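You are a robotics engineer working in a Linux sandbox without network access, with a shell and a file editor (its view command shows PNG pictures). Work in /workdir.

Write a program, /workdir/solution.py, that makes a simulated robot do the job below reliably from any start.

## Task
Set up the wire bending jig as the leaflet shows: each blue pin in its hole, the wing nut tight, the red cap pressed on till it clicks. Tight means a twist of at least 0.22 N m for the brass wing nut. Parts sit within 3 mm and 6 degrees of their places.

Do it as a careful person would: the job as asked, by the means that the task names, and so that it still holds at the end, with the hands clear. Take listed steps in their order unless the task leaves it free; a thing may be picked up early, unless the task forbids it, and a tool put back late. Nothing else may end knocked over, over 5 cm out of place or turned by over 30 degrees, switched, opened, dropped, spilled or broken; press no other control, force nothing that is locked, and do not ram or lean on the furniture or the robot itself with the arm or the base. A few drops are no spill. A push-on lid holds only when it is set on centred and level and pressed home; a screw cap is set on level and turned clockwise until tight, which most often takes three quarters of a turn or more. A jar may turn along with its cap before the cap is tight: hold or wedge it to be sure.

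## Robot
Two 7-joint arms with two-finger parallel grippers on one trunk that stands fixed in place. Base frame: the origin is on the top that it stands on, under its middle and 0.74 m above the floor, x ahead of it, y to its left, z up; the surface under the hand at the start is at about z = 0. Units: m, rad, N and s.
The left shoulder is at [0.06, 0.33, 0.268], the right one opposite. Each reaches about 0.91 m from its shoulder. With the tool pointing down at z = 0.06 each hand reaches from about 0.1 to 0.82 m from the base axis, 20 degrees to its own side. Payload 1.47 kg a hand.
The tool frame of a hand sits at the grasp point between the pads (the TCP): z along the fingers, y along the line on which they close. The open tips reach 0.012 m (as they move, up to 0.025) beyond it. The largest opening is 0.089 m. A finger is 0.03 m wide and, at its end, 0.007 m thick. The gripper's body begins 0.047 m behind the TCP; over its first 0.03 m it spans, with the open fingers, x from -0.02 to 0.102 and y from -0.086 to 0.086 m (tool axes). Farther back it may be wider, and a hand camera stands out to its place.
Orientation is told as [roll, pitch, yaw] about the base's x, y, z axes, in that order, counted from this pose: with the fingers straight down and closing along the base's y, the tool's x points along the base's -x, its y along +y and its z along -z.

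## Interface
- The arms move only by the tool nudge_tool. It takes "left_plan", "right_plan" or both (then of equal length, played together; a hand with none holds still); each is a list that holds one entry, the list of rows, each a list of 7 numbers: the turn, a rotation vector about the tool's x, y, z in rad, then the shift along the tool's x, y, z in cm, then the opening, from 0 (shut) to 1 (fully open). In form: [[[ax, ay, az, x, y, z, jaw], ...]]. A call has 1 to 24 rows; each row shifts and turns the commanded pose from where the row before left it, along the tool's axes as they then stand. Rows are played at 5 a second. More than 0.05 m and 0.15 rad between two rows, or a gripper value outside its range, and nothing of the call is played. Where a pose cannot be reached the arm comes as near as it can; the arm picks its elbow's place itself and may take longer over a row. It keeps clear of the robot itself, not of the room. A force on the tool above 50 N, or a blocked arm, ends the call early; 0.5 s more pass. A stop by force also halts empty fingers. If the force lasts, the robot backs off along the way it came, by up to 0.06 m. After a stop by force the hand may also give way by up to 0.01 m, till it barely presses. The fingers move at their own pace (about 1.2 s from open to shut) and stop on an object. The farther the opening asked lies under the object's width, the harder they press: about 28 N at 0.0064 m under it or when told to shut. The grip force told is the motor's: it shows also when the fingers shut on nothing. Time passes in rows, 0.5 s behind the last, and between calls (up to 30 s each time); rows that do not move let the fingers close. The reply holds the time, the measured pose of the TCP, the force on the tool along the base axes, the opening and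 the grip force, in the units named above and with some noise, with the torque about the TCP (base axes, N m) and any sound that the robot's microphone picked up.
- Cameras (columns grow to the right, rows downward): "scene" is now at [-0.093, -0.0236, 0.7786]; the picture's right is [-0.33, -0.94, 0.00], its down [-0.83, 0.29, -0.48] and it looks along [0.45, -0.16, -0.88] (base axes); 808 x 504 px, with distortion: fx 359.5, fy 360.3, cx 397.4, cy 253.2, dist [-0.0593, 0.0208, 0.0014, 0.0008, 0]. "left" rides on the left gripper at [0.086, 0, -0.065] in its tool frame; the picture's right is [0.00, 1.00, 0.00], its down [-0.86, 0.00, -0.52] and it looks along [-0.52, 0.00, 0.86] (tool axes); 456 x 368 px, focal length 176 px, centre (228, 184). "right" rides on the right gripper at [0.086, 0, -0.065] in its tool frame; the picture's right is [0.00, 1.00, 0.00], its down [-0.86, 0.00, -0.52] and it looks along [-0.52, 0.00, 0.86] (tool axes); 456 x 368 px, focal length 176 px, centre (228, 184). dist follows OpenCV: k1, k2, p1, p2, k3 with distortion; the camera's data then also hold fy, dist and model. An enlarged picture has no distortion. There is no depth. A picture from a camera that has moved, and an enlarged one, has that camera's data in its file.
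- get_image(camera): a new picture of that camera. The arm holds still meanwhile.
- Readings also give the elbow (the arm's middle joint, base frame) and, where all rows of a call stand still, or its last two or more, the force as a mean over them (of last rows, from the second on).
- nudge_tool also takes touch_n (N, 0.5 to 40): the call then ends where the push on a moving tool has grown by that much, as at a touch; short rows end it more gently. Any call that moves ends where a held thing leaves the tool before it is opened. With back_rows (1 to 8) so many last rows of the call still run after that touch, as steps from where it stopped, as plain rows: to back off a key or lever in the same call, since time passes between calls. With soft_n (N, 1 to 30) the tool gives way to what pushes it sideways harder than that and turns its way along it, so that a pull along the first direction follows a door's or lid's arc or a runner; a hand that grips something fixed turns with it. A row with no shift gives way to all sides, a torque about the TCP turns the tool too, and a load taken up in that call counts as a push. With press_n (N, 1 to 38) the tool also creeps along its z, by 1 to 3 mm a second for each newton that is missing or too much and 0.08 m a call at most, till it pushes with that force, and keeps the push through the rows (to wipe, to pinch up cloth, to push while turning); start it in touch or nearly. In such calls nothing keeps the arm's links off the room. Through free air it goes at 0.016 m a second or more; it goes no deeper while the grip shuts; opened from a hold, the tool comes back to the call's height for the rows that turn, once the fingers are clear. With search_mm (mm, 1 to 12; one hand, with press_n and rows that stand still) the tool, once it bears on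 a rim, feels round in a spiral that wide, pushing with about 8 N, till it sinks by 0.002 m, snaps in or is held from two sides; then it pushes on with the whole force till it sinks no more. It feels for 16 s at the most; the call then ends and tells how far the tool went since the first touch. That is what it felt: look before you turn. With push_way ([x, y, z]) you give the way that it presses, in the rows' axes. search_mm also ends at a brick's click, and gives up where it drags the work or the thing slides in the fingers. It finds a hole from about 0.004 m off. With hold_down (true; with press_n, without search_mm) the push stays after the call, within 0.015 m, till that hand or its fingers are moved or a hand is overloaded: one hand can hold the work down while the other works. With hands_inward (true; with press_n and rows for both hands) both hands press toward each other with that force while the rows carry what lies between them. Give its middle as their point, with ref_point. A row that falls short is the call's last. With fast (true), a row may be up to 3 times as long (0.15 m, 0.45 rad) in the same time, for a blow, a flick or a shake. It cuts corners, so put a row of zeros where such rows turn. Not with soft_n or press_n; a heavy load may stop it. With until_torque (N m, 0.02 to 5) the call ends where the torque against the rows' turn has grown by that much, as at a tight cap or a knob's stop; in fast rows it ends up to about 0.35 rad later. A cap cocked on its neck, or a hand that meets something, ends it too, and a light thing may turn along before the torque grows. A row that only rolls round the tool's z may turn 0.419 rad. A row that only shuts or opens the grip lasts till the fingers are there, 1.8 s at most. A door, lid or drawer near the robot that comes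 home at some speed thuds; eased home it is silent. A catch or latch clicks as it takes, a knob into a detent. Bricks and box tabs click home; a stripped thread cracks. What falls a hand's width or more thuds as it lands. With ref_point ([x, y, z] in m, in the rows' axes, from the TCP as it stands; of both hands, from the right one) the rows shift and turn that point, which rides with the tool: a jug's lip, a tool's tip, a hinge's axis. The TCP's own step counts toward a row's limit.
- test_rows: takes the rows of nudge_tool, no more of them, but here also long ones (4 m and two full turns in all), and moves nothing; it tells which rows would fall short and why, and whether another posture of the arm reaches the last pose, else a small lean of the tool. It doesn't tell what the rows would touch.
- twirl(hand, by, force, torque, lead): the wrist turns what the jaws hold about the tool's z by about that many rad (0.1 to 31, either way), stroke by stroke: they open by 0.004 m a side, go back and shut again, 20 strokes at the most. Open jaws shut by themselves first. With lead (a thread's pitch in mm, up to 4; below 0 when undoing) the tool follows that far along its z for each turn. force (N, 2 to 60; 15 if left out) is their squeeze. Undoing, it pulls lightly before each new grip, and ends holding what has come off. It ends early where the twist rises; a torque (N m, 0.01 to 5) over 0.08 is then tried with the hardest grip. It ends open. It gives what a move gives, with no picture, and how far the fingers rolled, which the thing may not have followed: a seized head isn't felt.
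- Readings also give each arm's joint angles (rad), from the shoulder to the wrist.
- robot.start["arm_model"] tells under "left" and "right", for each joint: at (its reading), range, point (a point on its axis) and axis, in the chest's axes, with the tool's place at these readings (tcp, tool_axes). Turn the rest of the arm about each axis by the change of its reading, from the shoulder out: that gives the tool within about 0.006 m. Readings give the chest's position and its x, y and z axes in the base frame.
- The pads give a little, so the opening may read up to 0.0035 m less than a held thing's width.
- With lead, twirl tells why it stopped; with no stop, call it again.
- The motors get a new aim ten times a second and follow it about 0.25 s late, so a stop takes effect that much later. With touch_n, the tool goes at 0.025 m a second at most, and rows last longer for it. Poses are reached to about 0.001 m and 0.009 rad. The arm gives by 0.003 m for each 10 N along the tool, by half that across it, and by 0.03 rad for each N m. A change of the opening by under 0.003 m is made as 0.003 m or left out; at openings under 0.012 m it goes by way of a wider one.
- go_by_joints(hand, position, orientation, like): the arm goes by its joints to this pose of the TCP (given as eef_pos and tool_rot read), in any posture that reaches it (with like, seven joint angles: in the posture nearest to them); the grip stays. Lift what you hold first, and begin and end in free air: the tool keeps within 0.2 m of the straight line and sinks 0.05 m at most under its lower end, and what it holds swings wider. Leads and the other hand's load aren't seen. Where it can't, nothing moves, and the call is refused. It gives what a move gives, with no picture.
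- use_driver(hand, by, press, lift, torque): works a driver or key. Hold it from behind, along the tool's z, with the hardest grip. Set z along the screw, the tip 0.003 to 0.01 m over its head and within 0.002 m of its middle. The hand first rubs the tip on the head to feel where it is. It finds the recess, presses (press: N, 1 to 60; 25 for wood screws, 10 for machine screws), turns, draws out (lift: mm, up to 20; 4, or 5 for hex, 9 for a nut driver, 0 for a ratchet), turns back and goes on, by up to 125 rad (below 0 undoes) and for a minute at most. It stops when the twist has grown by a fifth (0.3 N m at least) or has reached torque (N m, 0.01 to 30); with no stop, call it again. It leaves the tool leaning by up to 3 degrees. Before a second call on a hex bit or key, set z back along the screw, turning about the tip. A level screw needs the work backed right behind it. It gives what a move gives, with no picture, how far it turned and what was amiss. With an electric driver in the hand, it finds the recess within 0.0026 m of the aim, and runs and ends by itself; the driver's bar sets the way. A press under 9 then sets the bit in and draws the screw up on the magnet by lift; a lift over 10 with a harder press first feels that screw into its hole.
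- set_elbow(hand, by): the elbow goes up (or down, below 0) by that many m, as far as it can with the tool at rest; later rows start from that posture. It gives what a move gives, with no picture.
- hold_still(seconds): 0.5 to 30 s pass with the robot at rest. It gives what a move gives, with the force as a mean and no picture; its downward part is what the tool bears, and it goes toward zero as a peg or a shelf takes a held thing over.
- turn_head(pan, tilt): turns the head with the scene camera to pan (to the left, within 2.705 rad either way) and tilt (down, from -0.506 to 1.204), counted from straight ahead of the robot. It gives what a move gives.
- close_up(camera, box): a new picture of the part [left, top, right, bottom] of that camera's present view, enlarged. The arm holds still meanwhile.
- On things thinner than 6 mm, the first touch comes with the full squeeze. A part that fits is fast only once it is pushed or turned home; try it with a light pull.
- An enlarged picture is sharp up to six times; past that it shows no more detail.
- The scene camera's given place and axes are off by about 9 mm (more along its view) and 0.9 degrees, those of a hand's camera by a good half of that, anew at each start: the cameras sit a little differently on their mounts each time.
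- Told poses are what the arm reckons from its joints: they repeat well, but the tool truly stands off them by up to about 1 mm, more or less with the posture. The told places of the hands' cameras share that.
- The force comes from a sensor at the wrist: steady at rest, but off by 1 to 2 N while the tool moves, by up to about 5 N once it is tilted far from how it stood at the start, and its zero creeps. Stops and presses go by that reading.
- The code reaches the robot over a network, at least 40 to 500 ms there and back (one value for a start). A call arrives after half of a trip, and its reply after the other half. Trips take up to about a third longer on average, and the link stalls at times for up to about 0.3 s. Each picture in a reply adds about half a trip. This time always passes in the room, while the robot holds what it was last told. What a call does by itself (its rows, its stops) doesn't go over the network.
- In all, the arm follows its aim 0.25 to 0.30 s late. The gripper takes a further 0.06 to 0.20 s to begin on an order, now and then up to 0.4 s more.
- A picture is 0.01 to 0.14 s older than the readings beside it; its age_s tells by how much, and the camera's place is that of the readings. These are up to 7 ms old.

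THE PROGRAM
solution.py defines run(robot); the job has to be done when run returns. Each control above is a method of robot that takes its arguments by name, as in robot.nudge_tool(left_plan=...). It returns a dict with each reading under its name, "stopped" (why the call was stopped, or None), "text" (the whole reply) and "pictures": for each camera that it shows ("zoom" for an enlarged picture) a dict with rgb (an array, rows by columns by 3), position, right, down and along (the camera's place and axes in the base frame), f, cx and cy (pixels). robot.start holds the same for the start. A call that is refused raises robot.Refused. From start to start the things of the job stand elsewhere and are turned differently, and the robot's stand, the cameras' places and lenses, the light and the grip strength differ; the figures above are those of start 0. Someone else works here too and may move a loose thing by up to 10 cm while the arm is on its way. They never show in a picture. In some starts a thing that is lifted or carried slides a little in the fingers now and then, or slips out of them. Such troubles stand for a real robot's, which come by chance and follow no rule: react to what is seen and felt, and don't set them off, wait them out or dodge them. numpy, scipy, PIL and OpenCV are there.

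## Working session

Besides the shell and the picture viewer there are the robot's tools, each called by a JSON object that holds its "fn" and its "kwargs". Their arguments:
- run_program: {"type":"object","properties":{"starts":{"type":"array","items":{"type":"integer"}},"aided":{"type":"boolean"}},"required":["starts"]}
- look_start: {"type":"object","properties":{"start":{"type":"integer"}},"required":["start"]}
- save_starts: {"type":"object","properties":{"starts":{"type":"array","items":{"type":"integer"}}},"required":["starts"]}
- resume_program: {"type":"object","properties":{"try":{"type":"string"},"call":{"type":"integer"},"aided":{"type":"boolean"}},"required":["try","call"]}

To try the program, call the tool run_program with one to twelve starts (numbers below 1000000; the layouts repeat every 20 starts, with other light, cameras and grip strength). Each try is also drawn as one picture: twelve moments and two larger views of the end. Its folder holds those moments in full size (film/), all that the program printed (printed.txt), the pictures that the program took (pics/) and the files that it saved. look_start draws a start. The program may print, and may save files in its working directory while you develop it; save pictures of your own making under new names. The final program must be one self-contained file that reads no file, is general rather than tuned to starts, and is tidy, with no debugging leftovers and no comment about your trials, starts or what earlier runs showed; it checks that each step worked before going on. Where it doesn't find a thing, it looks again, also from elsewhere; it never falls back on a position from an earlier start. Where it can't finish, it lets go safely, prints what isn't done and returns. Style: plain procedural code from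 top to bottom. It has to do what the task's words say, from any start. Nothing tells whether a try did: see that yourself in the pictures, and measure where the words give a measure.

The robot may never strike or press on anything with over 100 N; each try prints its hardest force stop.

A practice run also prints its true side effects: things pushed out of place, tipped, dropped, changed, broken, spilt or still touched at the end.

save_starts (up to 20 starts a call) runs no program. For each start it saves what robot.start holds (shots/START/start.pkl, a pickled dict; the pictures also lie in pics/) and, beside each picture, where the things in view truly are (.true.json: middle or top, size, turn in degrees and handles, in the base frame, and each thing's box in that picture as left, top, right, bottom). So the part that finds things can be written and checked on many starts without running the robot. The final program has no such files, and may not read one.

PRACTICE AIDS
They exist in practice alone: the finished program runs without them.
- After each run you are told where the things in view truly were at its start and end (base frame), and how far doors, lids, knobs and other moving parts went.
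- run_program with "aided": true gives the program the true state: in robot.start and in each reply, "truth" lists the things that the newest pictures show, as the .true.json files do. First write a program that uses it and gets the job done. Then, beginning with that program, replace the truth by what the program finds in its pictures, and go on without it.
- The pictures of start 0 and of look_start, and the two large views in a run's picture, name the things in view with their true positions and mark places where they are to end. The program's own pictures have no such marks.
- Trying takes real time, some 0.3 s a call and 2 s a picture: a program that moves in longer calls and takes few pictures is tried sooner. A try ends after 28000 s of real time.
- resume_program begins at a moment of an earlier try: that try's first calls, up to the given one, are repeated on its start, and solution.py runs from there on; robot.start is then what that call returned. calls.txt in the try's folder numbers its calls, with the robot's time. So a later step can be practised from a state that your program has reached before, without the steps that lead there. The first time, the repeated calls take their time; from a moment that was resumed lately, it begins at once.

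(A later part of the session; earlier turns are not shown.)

{"fn": "run_program", "kwargs": {"starts": [81,75,74,73,77,64,62,63,66,67,68,69], "aided": true}}

```text
start 81: the program ran to its end; ended at 1986 s after 1154 calls; force stops 0; side effects: none; picture: runs/030_start81/film.png
truly, at the start (base frame, m): blue forming pin middle [0.44, 0.195, 0.034], turned 92.0 degrees; blue forming pin middle [0.438, 0.233, 0.034], turned 100.0 degrees; blue forming pin middle [0.317, 0.358, 0.034], turned -84.0 degrees; blue forming pin middle [0.463, 0.148, 0.034], turned 75.0 degrees; blue forming pin middle [0.455, -0.136, 0.034], turned -142.0 degrees; large black former middle [0.21, 0.057, 0.022], turned -88.0 degrees; large black former middle [0.211, 0.133, 0.022], turned -127.0 degrees; small brass former middle [0.168, -0.062, 0.022], turned -4.0 degrees; yellow stop block middle [0.27, 0.307, 0.029], turned 175.0 degrees; green clamp bar middle [0.176, -0.285, 0.024], turned -122.0 degrees; white pivot collar middle [0.284, -0.445, 0.019], turned -97.0 degrees; bending lever middle [0.4, -0.345, 0.028], turned 0.0 degrees; brass wing nut middle [0.151, -0.361, 0.01], turned -177.0 degrees; red pivot cap middle [0.29, -0.387, 0.022], turned -38.0 degrees; bending jig leaflet middle [0.594, 0.039, 0.133], turned -92.0 degrees; drilled jig plate middle [0.335, -0.07, 0.041], turned -90.0 degrees
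truly, at the end (base frame, m): blue forming pin middle [0.395, -0.04, 0.04], turned 10.0 degrees; blue forming pin middle [0.365, -0.07, 0.04], turned 56.0 degrees; blue forming pin middle [0.305, -0.07, 0.04], turned -117.0 degrees; blue forming pin middle [0.365, -0.01, 0.04], turned 125.0 degrees; blue forming pin middle [0.335, -0.1, 0.04], turned 116.0 degrees; large black former middle [0.305, -0.07, 0.044], turned -10.0 degrees; large black former middle [0.366, -0.07, 0.044], turned -89.0 degrees; small brass former middle [0.336, -0.1, 0.044], turned 142.0 degrees; yellow stop block middle [0.35, 0.02, 0.039], turned 90.0 degrees; green clamp bar middle [0.275, -0.024, 0.038], turned -90.0 degrees; white pivot collar middle [0.385, -0.15, 0.041], turned -125.0 degrees; bending lever middle [0.31, -0.15, 0.052], turned -90.0 degrees; brass wing nut middle [0.143, -0.355, 0.008], turned 147.0 degrees; red pivot cap middle [0.385, -0.15, 0.066], turned 40.0 degrees
The jig is set up as the leaflet shows.

start 75: the program ran to its end; ended at 1305 s after 694 calls; force stops 0; side effects: none; picture: runs/030_start75/film.png
truly, at the start (base frame, m): blue forming pin middle [0.537, 0.252, 0.006], turned 87.0 degrees; blue forming pin middle [0.456, 0.303, 0.034], turned -60.0 degrees; blue forming pin middle [0.482, 0.208, 0.034], turned -100.0 degrees; blue forming pin middle [0.514, 0.107, 0.034], turned -78.0 degrees; blue forming pin middle [0.437, 0.03, 0.034], turned -105.0 degrees; large black former middle [0.339, 0.036, 0.022], turned -123.0 degrees; large black former middle [0.357, 0.218, 0.022], turned -96.0 degrees; small brass former middle [0.222, -0.141, 0.022], turned 115.0 degrees; yellow stop block middle [0.268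, 0.1, 0.03], turned -48.0 degrees; green clamp bar middle [0.157, -0.345, 0.008], turned -80.0 degrees; white pivot collar middle [0.363, -0.483, 0.019], turned 19.0 degrees; bending lever middle [0.45, -0.395, 0.028], turned 0.0 degrees; brass wing nut middle [0.198, -0.424, 0.008], turned -150.0 degrees; red pivot cap middle [0.261, -0.524, 0.022], turned 28.0 degrees; drilled jig plate middle [0.385, -0.12, 0.041], turned -90.0 degrees; bending jig work board middle [0.365, -0.12, 0.014], turned -90.0 degrees
truly, at the end (base frame, m): blue forming pin middle [0.355, -0.12, 0.04], turned -26.0 degrees; blue forming pin middle [0.385, -0.15, 0.04], turned 58.0 degrees; blue forming pin middle [0.445, -0.09, 0.04], turned 22.0 degrees; blue forming pin middle [0.415, -0.06, 0.04], turned -83.0 degrees; blue forming pin middle [0.415, -0.12, 0.04], turned 163.0 degrees; large black former middle [0.416, -0.12, 0.044], turned 86.0 degrees; large black former middle [0.356, -0.12, 0.044], turned -16.0 degrees; small brass former middle [0.386, -0.15, 0.044], turned -54.0 degrees; yellow stop block middle [0.4, -0.03, 0.039], turned 90.0 degrees; green clamp bar middle [0.325, -0.074, 0.037], turned -90.0 degrees; white pivot collar middle [0.435, -0.2, 0.041], turned 101.0 degrees; bending lever middle [0.359, -0.199, 0.052], turned -90.0 degrees; brass wing nut middle [0.325, -0.06, 0.059], turned 56.0 degrees; red pivot cap middle [0.435, -0.2, 0.066], turned 59.0 degrees
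The jig is set up as the leaflet shows.

start 74: the program ran to its end; ended at 1891 s after 998 calls; force stops 0; side effects: none; picture: runs/030_start74/film.png
truly, at the start (base frame, m): blue forming pin middle [0.343, 0.276, 0.034], turned 84.0 degrees; blue forming pin middle [0.369, 0.377, 0.034], turned -80.0 degrees; blue forming pin middle [0.29, 0.535, 0.014], turned -46.0 degrees; blue forming pin middle [0.455, 0.241, 0.034], turned -84.0 degrees; blue forming pin middle [0.399, -0.054, 0.034], turned 88.0 degrees; large black former middle [0.152, 0.378, 0.015], turned -75.0 degrees; large black former middle [0.224, 0.213, 0.022], turned -170.0 degrees; small brass former middle [0.208, 0.081, 0.022], turned 180.0 degrees; yellow stop block middle [0.274, 0.344, 0.029], turned 79.0 degrees; green clamp bar middle [0.12, -0.129, 0.008], turned 16.0 degrees; white pivot collar middle [0.329, -0.215, 0.019], turned 104.0 degrees; bending lever middle [0.4, -0.195, 0.028], turned 0.0 degrees; brass wing nut middle [0.157, -0.22, 0.01], turned 67.0 degrees; red pivot cap middle [0.242, -0.083, 0.022], turned -88.0 degrees; bending jig leaflet middle [0.584, 0.08, 0.133], turned -89.0 degrees; drilled jig plate middle [0.335, 0.08, 0.041], turned -90.0 degrees
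truly, at the end (base frame, m): blue forming pin middle [0.395, 0.11, 0.04], turned -22.0 degrees; blue forming pin middle [0.335, 0.05, 0.04], turned -71.0 degrees; blue forming pin middle [0.305, 0.08, 0.04], turned 64.0 degrees; blue forming pin middle [0.365, 0.08, 0.04], turned 158.0 degrees; blue forming pin middle [0.365, 0.14, 0.04], turned 86.0 degrees; large black former middle [0.138, 0.37, 0.008], turned -110.0 degrees; large black former middle [0.365, 0.08, 0.044], turned 0.0 degrees; small brass former middle [0.335, 0.05, 0.044], turned -104.0 degrees; yellow stop block middle [0.35, 0.17, 0.039], turned 90.0 degrees; green clamp bar middle [0.275, 0.126, 0.037], turned -91.0 degrees; white pivot collar middle [0.385, 0.0, 0.041], turned 114.0 degrees; bending lever middle [0.309, -0.001, 0.052], turned -90.0 degrees; brass wing nut middle [0.275, 0.14, 0.059], turned -6.0 degrees; red pivot cap middle [0.385, 0.0, 0.066], turned 124.0 degrees; orange work t-shirt middle [0.3, 0.659, 0.038], its own corners (two of the hem, then the upper outer ends) [[0.307, 0.776, 0.007], [0.315, 0.64, 0.001], [0.196, 0.757, 0.005], [0.37, 0.737, 0.001]], the middle of its top edge [0.287, 0.531, 0.007], 13% lying open
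The jig is set up as the leaflet shows.

start 73: the program ran to its end; ended at 1226 s after 668 calls; force stops 0; side effects: none; picture: runs/030_start73/film.png
truly, at the start (base frame, m): blue forming pin middle [0.497, 0.307, 0.034], turned -18.0 degrees; blue forming pin middle [0.44, 0.438, 0.034], turned -103.0 degrees; blue forming pin middle [0.386, 0.354, 0.034], turned 116.0 degrees; blue forming pin middle [0.535, 0.004, 0.013], turned -26.0 degrees; blue forming pin middle [0.415, 0.183, 0.034], turned -161.0 degrees; large black former middle [0.266, 0.093, 0.022], turned -114.0 degrees; large black former middle [0.352, 0.219, 0.022], turned 147.0 degrees; small brass former middle [0.182, 0.239, 0.008], turned -17.0 degrees; yellow stop block middle [0.354, 0.392, 0.029], turned 77.0 degrees; green clamp bar middle [0.227, -0.246, 0.022], turned -68.0 degrees; white pivot collar middle [0.37, -0.219, 0.019], turned 81.0 degrees; bending lever middle [0.45, -0.245, 0.028], turned 0.0 degrees; brass wing nut middle [0.174, -0.308, 0.008], turned -103.0 degrees; red pivot cap middle [0.226, -0.099, 0.022], turned -97.0 degrees; drilled jig plate middle [0.385, 0.03, 0.041], turned -90.0 degrees; bending jig work board middle [0.365, 0.03, 0.014], turned -90.0 degrees
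truly, at the end (base frame, m): blue forming pin middle [0.415, 0.03, 0.04], turned 142.0 degrees; blue forming pin middle [0.385, 0.0, 0.04], turned 180.0 degrees; blue forming pin middle [0.445, 0.06, 0.04], turned 174.0 degrees; blue forming pin middle [0.355, 0.03, 0.04], turned -162.0 degrees; blue forming pin middle [0.415, 0.09, 0.04], turned 85.0 degrees; large black former middle [0.355, 0.03, 0.044], turned -95.0 degrees; large black former middle [0.415, 0.03, 0.044], turned 100.0 degrees; small brass former middle [0.385, 0.0, 0.044], turned 31.0 degrees; yellow stop block middle [0.4, 0.121, 0.039], turned 90.0 degrees; green clamp bar middle [0.325, 0.076, 0.037], turned -90.0 degrees; white pivot collar middle [0.435, -0.05, 0.041], turned 46.0 degrees; bending lever middle [0.36, -0.05, 0.052], turned -90.0 degrees; brass wing nut middle [0.325, 0.09, 0.059], turned 167.0 degrees; red pivot cap middle [0.435, -0.05, 0.066], turned 74.0 degrees
The jig is set up as the leaflet shows.

start 77: the program ran to its end; ended at 1330 s after 735 calls; force stops 0; side effects: none; picture: runs/030_start77/film.png
truly, at the start (base frame, m): blue forming pin middle [0.384, 0.303, 0.034], turned -135.0 degrees; blue forming pin middle [0.375, 0.193, 0.034], turned -137.0 degrees; blue forming pin middle [0.41, 0.405, 0.034], turned 26.0 degrees; blue forming pin middle [0.422, 0.216, 0.034], turned 112.0 degrees; blue forming pin middle [0.535, 0.118, 0.013], turned -74.0 degrees; large black former middle [0.205, 0.361, 0.016], turned 57.0 degrees; large black former middle [0.256, 0.13, 0.022], turned 1.0 degrees; small brass former middle [0.19, 0.266, 0.008], turned -129.0 degrees; yellow stop block middle [0.299, 0.238, 0.029], turned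 126.0 degrees; green clamp bar middle [0.188, -0.275, 0.009], turned -20.0 degrees; white pivot collar middle [0.19, -0.144, 0.005], turned 151.0 degrees; bending lever middle [0.45, -0.245, 0.028], turned 0.0 degrees; brass wing nut middle [0.294, -0.252, 0.022], turned 93.0 degrees; red pivot cap middle [0.173, -0.059, 0.008], turned 30.0 degrees; drilled jig plate middle [0.385, 0.03, 0.041], turned -90.0 degrees; bending jig work board middle [0.365, 0.03, 0.014], turned -90.0 degrees
truly, at the end (base frame, m): blue forming pin middle [0.415, 0.03, 0.04], turned -15.0 degrees; blue forming pin middle [0.445, 0.06, 0.04], turned -130.0 degrees; blue forming pin middle [0.385, 0.0, 0.04], turned -17.0 degrees; blue forming pin middle [0.415, 0.09, 0.04], turned 95.0 degrees; blue forming pin middle [0.355, 0.03, 0.04], turned 4.0 degrees; large black former middle [0.356, 0.03, 0.044], turned -165.0 degrees; large black former middle [0.415, 0.03, 0.044], turned -9.0 degrees; small brass former middle [0.385, 0.0, 0.044], turned -57.0 degrees; yellow stop block middle [0.4, 0.12, 0.039], turned 90.0 degrees; green clamp bar middle [0.324, 0.076, 0.037], turned -90.0 degrees; white pivot collar middle [0.435, -0.05, 0.041], turned 146.0 degrees; bending lever middle [0.359, -0.05, 0.052], turned -90.0 degrees; brass wing nut middle [0.325, 0.09, 0.059], turned -22.0 degrees; red pivot cap middle [0.435, -0.05, 0.066], turned 72.0 degrees
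The jig is set up as the leaflet shows.

start 64: the program ran to its end; ended at 1290 s after 759 calls; force stops 0; side effects: none; picture: runs/030_start64/film.png
truly, at the start (base frame, m): blue forming pin middle [0.492, 0.295, 0.034], turned -110.0 degrees; blue forming pin middle [0.505, 0.36, 0.034], turned -56.0 degrees; blue forming pin middle [0.484, 0.397, 0.034], turned 134.0 degrees; blue forming pin middle [0.536, 0.162, 0.017], turned -163.0 degrees; blue forming pin middle [0.484, 0.143, 0.034], turned -2.0 degrees; large black former middle [0.179, 0.201, 0.008], turned 93.0 degrees; large black former middle [0.199, 0.351, 0.015], turned -87.0 degrees; small brass former middle [0.182, 0.007, 0.008], turned 43.0 degrees; yellow stop block middle [0.226, 0.289, 0.029], turned 119.0 degrees; green clamp bar middle [0.258, -0.29, 0.022], turned 29.0 degrees; white pivot collar middle [0.319, -0.318, 0.019], turned -39.0 degrees; bending lever middle [0.45, -0.245, 0.028], turned 0.0 degrees; brass wing nut middle [0.206, -0.209, 0.011], turned 135.0 degrees; red pivot cap middle [0.193, -0.149, 0.008], turned -54.0 degrees; bending jig leaflet middle [0.638, 0.155, 0.133], turned -89.0 degrees; drilled jig plate middle [0.385, 0.03, 0.041], turned -90.0 degrees
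truly, at the end (base frame, m): blue forming pin middle [0.445, 0.06, 0.04], turned -148.0 degrees; blue forming pin middle [0.415, 0.03, 0.04], turned 125.0 degrees; blue forming pin middle [0.415, 0.09, 0.04], turned -41.0 degrees; blue forming pin middle [0.355, 0.03, 0.04], turned -124.0 degrees; blue forming pin middle [0.385, 0.0, 0.04], turned 103.0 degrees; large black former middle [0.355, 0.03, 0.044], turned 105.0 degrees; large black former middle [0.415, 0.03, 0.044], turned -120.0 degrees; small brass former middle [0.385, 0.0, 0.044], turned -55.0 degrees; yellow stop block middle [0.4, 0.12, 0.039], turned 90.0 degrees; green clamp bar middle [0.325, 0.076, 0.037], turned -90.0 degrees; white pivot collar middle [0.435, -0.05, 0.041], turned -137.0 degrees; bending lever middle [0.36, -0.05, 0.052], turned -90.0 degrees; brass wing nut middle [0.325, 0.09, 0.059], turned -12.0 degrees; red pivot cap middle [0.435, -0.05, 0.066], turned -165.0 degrees
The jig is set up as the leaflet shows.

start 62: the program ran to its end; ended at 1220 s after 697 calls; force stops 0; side effects: none; picture: runs/030_start62/film.png
truly, at the start (base frame, m): blue forming pin middle [0.471, 0.283, 0.02], turned -167.0 degrees; blue forming pin middle [0.45, 0.421, 0.034], turned -37.0 degrees; blue forming pin middle [0.332, 0.445, 0.034], turned -156.0 degrees; blue forming pin middle [0.36, 0.174, 0.034], turned -115.0 degrees; blue forming pin middle [0.464, 0.019, 0.034], turned 56.0 degrees; large black former middle [0.312, 0.203, 0.022], turned -119.0 degrees; large black former middle [0.202, 0.182, 0.022], turned -70.0 degrees; small brass former middle [0.193, 0.235, 0.022], turned 73.0 degrees; yellow stop block middle [0.12, 0.231, 0.015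], turned 60.0 degrees; green clamp bar middle [0.182, -0.217, 0.024], turned 102.0 degrees; white pivot collar middle [0.168, -0.11, 0.019], turned 174.0 degrees; bending lever middle [0.4, -0.245, 0.028], turned 0.0 degrees; brass wing nut middle [0.14, -0.191, 0.008], turned 179.0 degrees; red pivot cap middle [0.276, -0.36, 0.022], turned 173.0 degrees; drilled jig plate middle [0.335, 0.03, 0.041], turned -90.0 degrees; bending jig leaflet middle [0.595, 0.03, 0.133], turned -90.0 degrees
truly, at the end (base frame, m): blue forming pin middle [0.305, 0.03, 0.04], turned 154.0 degrees; blue forming pin middle [0.365, 0.03, 0.04], turned -10.0 degrees; blue forming pin middle [0.335, 0.0, 0.04], turned 122.0 degrees; blue forming pin middle [0.395, 0.06, 0.04], turned -151.0 degrees; blue forming pin middle [0.365, 0.09, 0.04], turned -127.0 degrees; large black former middle [0.366, 0.03, 0.044], turned -162.0 degrees; large black former middle [0.305, 0.029, 0.044], turned -87.0 degrees; small brass former middle [0.335, 0.0, 0.044], turned 142.0 degrees; yellow stop block middle [0.35, 0.12, 0.039], turned 90.0 degrees; green clamp bar middle [0.274, 0.076, 0.037], turned -90.0 degrees; white pivot collar middle [0.385, -0.05, 0.041], turned -40.0 degrees; bending lever middle [0.309, -0.05, 0.052], turned -90.0 degrees; brass wing nut middle [0.275, 0.09, 0.059], turned -15.0 degrees; red pivot cap middle [0.385, -0.05, 0.066], turned -132.0 degrees; orange work t-shirt middle [0.304, 0.608, 0.04], its own corners (two of the hem, then the upper outer ends) [[0.307, 0.726, 0.007], [0.315, 0.59, 0.001], [0.197, 0.707, 0.005], [0.37, 0.687, 0.001]], the middle of its top edge [0.284, 0.479, 0.01], 13% lying open
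The jig is set up as the leaflet shows.

start 63: the program ran to its end; ended at 1284 s after 795 calls; force stops 0; side effects: none; picture: runs/030_start63/film.png
truly, at the start (base frame, m): blue forming pin middle [0.522, 0.415, 0.02], turned -70.0 degrees; blue forming pin middle [0.536, 0.461, 0.006], turned 89.0 degrees; blue forming pin middle [0.512, 0.333, 0.034], turned 107.0 degrees; blue forming pin middle [0.49, -0.062, 0.034], turned 103.0 degrees; blue forming pin middle [0.523, 0.157, 0.02], turned 47.0 degrees; large black former middle [0.256, 0.134, 0.022], turned 129.0 degrees; large black former middle [0.285, 0.389, 0.022], turned 50.0 degrees; small brass former middle [0.281, 0.228, 0.022], turned 162.0 degrees; yellow stop block middle [0.204, 0.409, 0.019], turned -180.0 degrees; green clamp bar middle [0.198, -0.227, 0.014], turned 161.0 degrees; white pivot collar middle [0.24, -0.118, 0.019], turned 105.0 degrees; bending lever middle [0.45, -0.245, 0.028], turned 0.0 degrees; brass wing nut middle [0.289, -0.252, 0.022], turned 17.0 degrees; red pivot cap middle [0.197, -0.089, 0.008], turned -85.0 degrees; drilled jig plate middle [0.385, 0.03, 0.041], turned -90.0 degrees; bending jig leaflet middle [0.645, 0.03, 0.133], turned -90.0 degrees
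truly, at the end (base frame, m): blue forming pin middle [0.385, 0.0, 0.04], turned 176.0 degrees; blue forming pin middle [0.355, 0.03, 0.04], turned -15.0 degrees; blue forming pin middle [0.415, 0.09, 0.04], turned -167.0 degrees; blue forming pin middle [0.445, 0.06, 0.04], turned 108.0 degrees; blue forming pin middle [0.415, 0.03, 0.04], turned -22.0 degrees; large black former middle [0.415, 0.03, 0.044], turned -151.0 degrees; large black former middle [0.356, 0.03, 0.044], turned -12.0 degrees; small brass former middle [0.386, 0.001, 0.044], turned 164.0 degrees; yellow stop block middle [0.4, 0.117, 0.045], turned -76.0 degrees; green clamp bar middle [0.326, 0.076, 0.037], turned -90.0 degrees; white pivot collar middle [0.435, -0.05, 0.041], turned 11.0 degrees; bending lever middle [0.36, -0.05, 0.052], turned -90.0 degrees; brass wing nut middle [0.325, 0.09, 0.059], turned -12.0 degrees; red pivot cap middle [0.435, -0.05, 0.066], turned -68.0 degrees
The jig is set up as the leaflet shows.

start 66: the program ran to its end; ended at 1181 s after 689 calls; force stops 0; side effects: none; picture: runs/030_start66/film.png
truly, at the start (base frame, m): blue forming pin middle [0.514, 0.316, 0.034], turned 175.0 degrees; blue forming pin middle [0.482, 0.373, 0.034], turned 49.0 degrees; blue forming pin middle [0.377, 0.367, 0.034], turned 28.0 degrees; blue forming pin middle [0.481, 0.128, 0.034], turned -57.0 degrees; blue forming pin middle [0.422, 0.184, 0.034], turned -109.0 degrees; large black former middle [0.256, 0.327, 0.022], turned -164.0 degrees; large black former middle [0.216, 0.035, 0.022], turned 140.0 degrees; small brass former middle [0.327, 0.204, 0.022], turned 89.0 degrees; yellow stop block middle [0.216, 0.121, 0.029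], turned -167.0 degrees; green clamp bar middle [0.167, -0.318, 0.008], turned -58.0 degrees; white pivot collar middle [0.344, -0.373, 0.019], turned -146.0 degrees; bending lever middle [0.45, -0.295, 0.028], turned 0.0 degrees; brass wing nut middle [0.172, -0.259, 0.008], turned 0.0 degrees; red pivot cap middle [0.257, -0.125, 0.022], turned 163.0 degrees; drilled jig plate middle [0.385, -0.02, 0.041], turned -90.0 degrees; bending jig work board middle [0.365, -0.02, 0.014], turned -90.0 degrees
truly, at the end (base frame, m): blue forming pin middle [0.385, -0.05, 0.04], turned -128.0 degrees; blue forming pin middle [0.415, 0.04, 0.04], turned 154.0 degrees; blue forming pin middle [0.445, 0.01, 0.04], turned -13.0 degrees; blue forming pin middle [0.415, -0.02, 0.04], turned 53.0 degrees; blue forming pin middle [0.355, -0.02, 0.04], turned -127.0 degrees; large black former middle [0.355, -0.02, 0.044], turned -109.0 degrees; large black former middle [0.415, -0.02, 0.044], turned -24.0 degrees; small brass former middle [0.385, -0.05, 0.044], turned -84.0 degrees; yellow stop block middle [0.4, 0.07, 0.039], turned -90.0 degrees; green clamp bar middle [0.325, 0.027, 0.037], turned -90.0 degrees; white pivot collar middle [0.435, -0.1, 0.041], turned 91.0 degrees; bending lever middle [0.36, -0.099, 0.052], turned -91.0 degrees; brass wing nut middle [0.325, 0.04, 0.059], turned -10.0 degrees; red pivot cap middle [0.435, -0.1, 0.066], turned 139.0 degrees
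The jig is set up as the leaflet shows.

start 67: the program ran to its end; ended at 1373 s after 627 calls; force stops 0; side effects: none; picture: runs/030_start67/film.png
truly, at the start (base frame, m): blue forming pin middle [0.412, 0.291, 0.034], turned 50.0 degrees; blue forming pin middle [0.42, 0.402, 0.034], turned 37.0 degrees; blue forming pin middle [0.527, 0.393, 0.02], turned -59.0 degrees; blue forming pin middle [0.526, 0.015, 0.02], turned 80.0 degrees; blue forming pin middle [0.507, 0.059, 0.034], turned 135.0 degrees; large black former middle [0.313, 0.366, 0.022], turned 25.0 degrees; large black former middle [0.329, 0.277, 0.022], turned -22.0 degrees; small brass former middle [0.178, 0.15, 0.008], turned -156.0 degrees; yellow stop block middle [0.24, 0.349, 0.03], turned 43.0 degrees; green clamp bar middle [0.205, -0.19, 0.014], turned -144.0 degrees; white pivot collar middle [0.236, -0.131, 0.019], turned -23.0 degrees; bending lever middle [0.45, -0.245, 0.028], turned 0.0 degrees; brass wing nut middle [0.249, -0.267, 0.022], turned 10.0 degrees; red pivot cap middle [0.352, -0.204, 0.022], turned -119.0 degrees; drilled jig plate middle [0.385, 0.03, 0.041], turned -90.0 degrees; bending jig work board middle [0.365, 0.03, 0.014], turned -90.0 degrees
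truly, at the end (base frame, m): blue forming pin middle [0.415, 0.09, 0.04], turned 102.0 degrees; blue forming pin middle [0.355, 0.03, 0.04], turned -24.0 degrees; blue forming pin middle [0.445, 0.06, 0.04], turned 71.0 degrees; blue forming pin middle [0.385, 0.0, 0.04], turned -101.0 degrees; blue forming pin middle [0.415, 0.03, 0.04], turned -73.0 degrees; large black former middle [0.416, 0.03, 0.044], turned 169.0 degrees; large black former middle [0.356, 0.03, 0.044], turned 0.0 degrees; small brass former middle [0.385, 0.001, 0.044], turned 84.0 degrees; yellow stop block middle [0.4, 0.12, 0.039], turned 90.0 degrees; green clamp bar middle [0.325, 0.077, 0.037], turned -90.0 degrees; white pivot collar middle [0.435, -0.05, 0.041], turned -173.0 degrees; bending lever middle [0.36, -0.05, 0.052], turned -90.0 degrees; brass wing nut middle [0.325, 0.09, 0.059], turned -12.0 degrees; red pivot cap middle [0.435, -0.05, 0.066], turned -151.0 degrees
The jig is set up as the leaflet shows.

start 68: the program ran to its end; ended at 1370 s after 750 calls; force stops 0; side effects: none; picture: runs/030_start68/film.png
truly, at the start (base frame, m): blue forming pin middle [0.5, 0.407, 0.034], turned 93.0 degrees; blue forming pin middle [0.535, 0.335, 0.006], turned 90.0 degrees; blue forming pin middle [0.511, 0.307, 0.034], turned -84.0 degrees; blue forming pin middle [0.522, 0.04, 0.02], turned -171.0 degrees; blue forming pin middle [0.535, 0.164, 0.013], turned 58.0 degrees; large black former middle [0.221, 0.075, 0.022], turned 157.0 degrees; large black former middle [0.245, 0.177, 0.022], turned 139.0 degrees; small brass former middle [0.369, 0.401, 0.022], turned 58.0 degrees; yellow stop block middle [0.191, 0.367, 0.009], turned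 -19.0 degrees; green clamp bar middle [0.183, -0.285, 0.008], turned 30.0 degrees; white pivot collar middle [0.352, -0.212, 0.019], turned 20.0 degrees; bending lever middle [0.45, -0.245, 0.028], turned 0.0 degrees; brass wing nut middle [0.183, -0.204, 0.008], turned -43.0 degrees; red pivot cap middle [0.316, -0.253, 0.022], turned -172.0 degrees; drilled jig plate middle [0.385, 0.03, 0.041], turned -90.0 degrees; bending jig work board middle [0.365, 0.03, 0.014], turned -90.0 degrees
truly, at the end (base frame, m): blue forming pin middle [0.415, 0.09, 0.04], turned 79.0 degrees; blue forming pin middle [0.355, 0.03, 0.04], turned -145.0 degrees; blue forming pin middle [0.445, 0.06, 0.04], turned -157.0 degrees; blue forming pin middle [0.415, 0.03, 0.04], turned -25.0 degrees; blue forming pin middle [0.385, 0.0, 0.04], turned 101.0 degrees; large black former middle [0.356, 0.03, 0.044], turned 23.0 degrees; large black former middle [0.416, 0.03, 0.044], turned -178.0 degrees; small brass former middle [0.386, 0.001, 0.044], turned -31.0 degrees; yellow stop block middle [0.4, 0.12, 0.039], turned -90.0 degrees; green clamp bar middle [0.325, 0.076, 0.037], turned -90.0 degrees; white pivot collar middle [0.435, -0.05, 0.041], turned -61.0 degrees; bending lever middle [0.36, -0.051, 0.052], turned -90.0 degrees; brass wing nut middle [0.325, 0.09, 0.059], turned -111.0 degrees; red pivot cap middle [0.435, -0.05, 0.066], turned -70.0 degrees
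The jig is set up as the leaflet shows.

start 69: the program ran to its end; ended at 1253 s after 660 calls; force stops 0; side effects: none; picture: runs/030_start69/film.png
truly, at the start (base frame, m): blue forming pin middle [0.538, 0.369, 0.006], turned 90.0 degrees; blue forming pin middle [0.4, 0.351, 0.034], turned 28.0 degrees; blue forming pin middle [0.486, 0.356, 0.034], turned -169.0 degrees; blue forming pin middle [0.507, 0.244, 0.034], turned -115.0 degrees; blue forming pin middle [0.486, 0.179, 0.034], turned 85.0 degrees; large black former middle [0.276, 0.224, 0.022], turned 59.0 degrees; large black former middle [0.187, 0.117, 0.008], turned -173.0 degrees; small brass former middle [0.309, 0.429, 0.022], turned 178.0 degrees; yellow stop block middle [0.173, 0.189, 0.015], turned -104.0 degrees; green clamp bar middle [0.211, -0.278, 0.016], turned -22.0 degrees; white pivot collar middle [0.325, -0.114, 0.019], turned 117.0 degrees; bending lever middle [0.45, -0.245, 0.028], turned 0.0 degrees; brass wing nut middle [0.193, -0.199, 0.008], turned -110.0 degrees; red pivot cap middle [0.307, -0.189, 0.022], turned -48.0 degrees; drilled jig plate middle [0.385, 0.03, 0.041], turned -90.0 degrees; bending jig work board middle [0.365, 0.03, 0.014], turned -90.0 degrees
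truly, at the end (base frame, m): blue forming pin middle [0.385, 0.0, 0.04], turned 127.0 degrees; blue forming pin middle [0.415, 0.03, 0.04], turned 165.0 degrees; blue forming pin middle [0.355, 0.03, 0.04], turned 145.0 degrees; blue forming pin middle [0.415, 0.09, 0.04], turned -86.0 degrees; blue forming pin middle [0.445, 0.06, 0.04], turned -56.0 degrees; large black former middle [0.416, 0.03, 0.044], turned 87.0 degrees; large black former middle [0.355, 0.03, 0.044], turned 109.0 degrees; small brass former middle [0.385, -0.001, 0.044], turned -82.0 degrees; yellow stop block middle [0.4, 0.12, 0.039], turned -90.0 degrees; green clamp bar middle [0.325, 0.076, 0.037], turned -90.0 degrees; white pivot collar middle [0.435, -0.05, 0.041], turned -42.0 degrees; bending lever middle [0.36, -0.05, 0.052], turned -90.0 degrees; brass wing nut middle [0.325, 0.09, 0.059], turned -13.0 degrees; red pivot cap middle [0.435, -0.05, 0.066], turned -138.0 degrees
The jig is set up as the leaflet shows.
```

```bash
cd /workdir; python dev/dig.py 030 | cut -c1-420
```

```text
030_start62 block:vh bar:Ssr nut:rssf p24:h near:piv lever:h
      ok [] [] ['nut [ 0.5 -0.1 -0.3] y-15.0 t0', 'lever [-0.1 -0.1 -0. ] y-90.0 t0', 'cap [ 0.4 -0.1  0. ] y-132.0 t0'] snaps True t=1217
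030_start63 block:vpp nut:ssf p13:h p44:s brass:DROPptvDROPpv collar:h cap:pivfh
      bad [] ['yellow stop block [-0.2 -2.9  6. ] t90'] ['nut [-0.2  0.1 -0.3] y-12.0 t0', 'lever [ 0.4  0.1 -0. ] y-90.0 t0', 'cap [-0.1  0.1  0. ] y-68.0 t0'] snaps True t=1282
030_start64 block:v bar:rrrrtpt nut:Ssssf far:ps near:iv collar:h lever:h cap:tp
      ok [] [] ['nut [ 0.2 -0.1 -0.3] y-12.0 t0', 'lever [ 0.4 -0.3 -0. ] y-90.0 t0', 'cap [-0.1 -0.3  0. ] y-165.0 t0'] snaps True t=1288
030_start66 block:v nut:ssf p13:t far:DROPtIfv brass:DROPtIfv collar:h lever:h
      ok [] [] ['nut [-0.5 -0.1 -0.3] y-10.0 t0', 'lever [ 0.2  1.1 -0. ] y-91.0 t0', 'cap [-0.3  0.1  0. ] y139.0 t0'] snaps True t=1179
030_start67 block:v nut:ssf p13:h p22:h
      ok [] [] ['nut [-0.  -0.1 -0.3] y-12.0 t0', 'lever [ 0.5 -0.1 -0. ] y-90.0 t0', 'cap [-0.  -0.1  0. ] y-151.0 t0'] snaps True t=1370
030_start68 block:vs nut:srsf p35:sr p44:vss lever:h cap:fhh
      ok [] [] ['nut [ 0.7 -0.5 -0.3] y-111.0 t0', 'lever [ 0.9 -1.7 -0. ] y-90.0 t0', 'cap [ 0.4 -0.7  0. ] y-70.0 t0'] snaps True t=1367
030_start69 block:v bar:h nut:ssf p35:sh cap:fhh
      ok [] [] ['nut [ 0.1  0.3 -0.3] y-13.0 t0', 'lever [ 0.7  0.3 -0. ] y-90.0 t0', 'cap [0.2 0.3 0. ] y-138.0 t0'] snaps True t=1251
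030_start73 block:vh nut:ssf p13:t p44:sh cap:fhh
      ok [] [] ['nut [-0.  -0.1 -0.3] y167.0 t0', 'lever [ 0.4 -0.2 -0. ] y-90.0 t0', 'cap [-0.2 -0.2  0. ] y74.0 t0'] snaps True t=1224
030_start74 block:v bar:h nut:cpSrsf p13:h p44:sr near!!:pDROPpvivivivivivivpppppppppppp lever:h cap:fhh
      bad ['near black former'] ['near black former [59.8 -0.4 -0. ] t0'] ['nut [-0.1 -0.4 -0.3] y-6.0 t0', 'lever [-0.9 -1.6 -0. ] y-90.0 t0', 'cap [-0.4 -0.6  0. ] y124.0 t0'] snaps True t=1889
030_start75 block:vpiv nut:Ssssf p22:h p44:sh lever:h
      ok [] [] ['nut [-0.1 -0.1 -0.3] y56.0 t0', 'lever [-0.8  0.8 -0. ] y-90.0 t0', 'cap [-0.3 -0.2  0. ] y59.0 t0'] snaps True t=1303
030_start77 block:v bar:h nut:ssf p13:h p44:s collar:h lever:DROPpv cap:sfh
      ok [] [] ['nut [ 0.3 -0.3 -0.3] y-22.0 t0', 'lever [-0.5 -0.6 -0. ] y-90.0 t0', 'cap [ 0.  -0.6  0. ] y72.0 t0'] snaps True t=1328
030_start81 block:v bar:Ss nut!!:ppppvpppppppppppppppp p13:hhhIsfh p24:hhhIsf p35:DROPpvDROPtIfvpvSs near:DROPpvpv cap:fh
      bad ['wing nut'] ['wing nut [-131.8 -345.2  -51.2] t90'] ['nut [-131.8 -345.2  -51.2] y147.0 t90', 'lever [ 0.6 -0.2 -0. ] y-90.0 t0', 'cap [ 0.1 -0.2  0. ] y40.0 t0'] snaps True t=1984
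```

```bash
cd /workdir; ls; wc -l src/*.py; ls runs | tail -15; cat dev/sol_dev.py
```

```text
data
dev
pics
runs
shots
solution.py
src
start0
truth20.txt
   155 src/s01_geom.py
   149 src/s02_jig.py
   225 src/s03_pic.py
   150 src/s04_search.py
   204 src/s05_arm.py
   160 src/s06_move.py
   161 src/s07_look.py
   180 src/s08_survey.py
   249 src/s09_plan.py
   140 src/s10_handle.py
   178 src/s11_fit.py
   126 src/s12_run.py
  2077 total
028_start1
029_start0
029_start1
030_start62
030_start63
030_start64
030_start66
030_start67
030_start68
030_start69
030_start73
030_start74
030_start75
030_start77
030_start81
import sys,traceback; sys.path.insert(0,'/workdir/dev')
from harness import *
load(globals())
exec(open('/workdir/dev/trace.py').read())
_run=run
def run(robot):
    robot=Proxy(robot)
    try:
        _run(robot); verdict(JOB[0])
    except Exception:
        say('CRASH',traceback.format_exc()[-900:])
    finally:
        robot.save()
```

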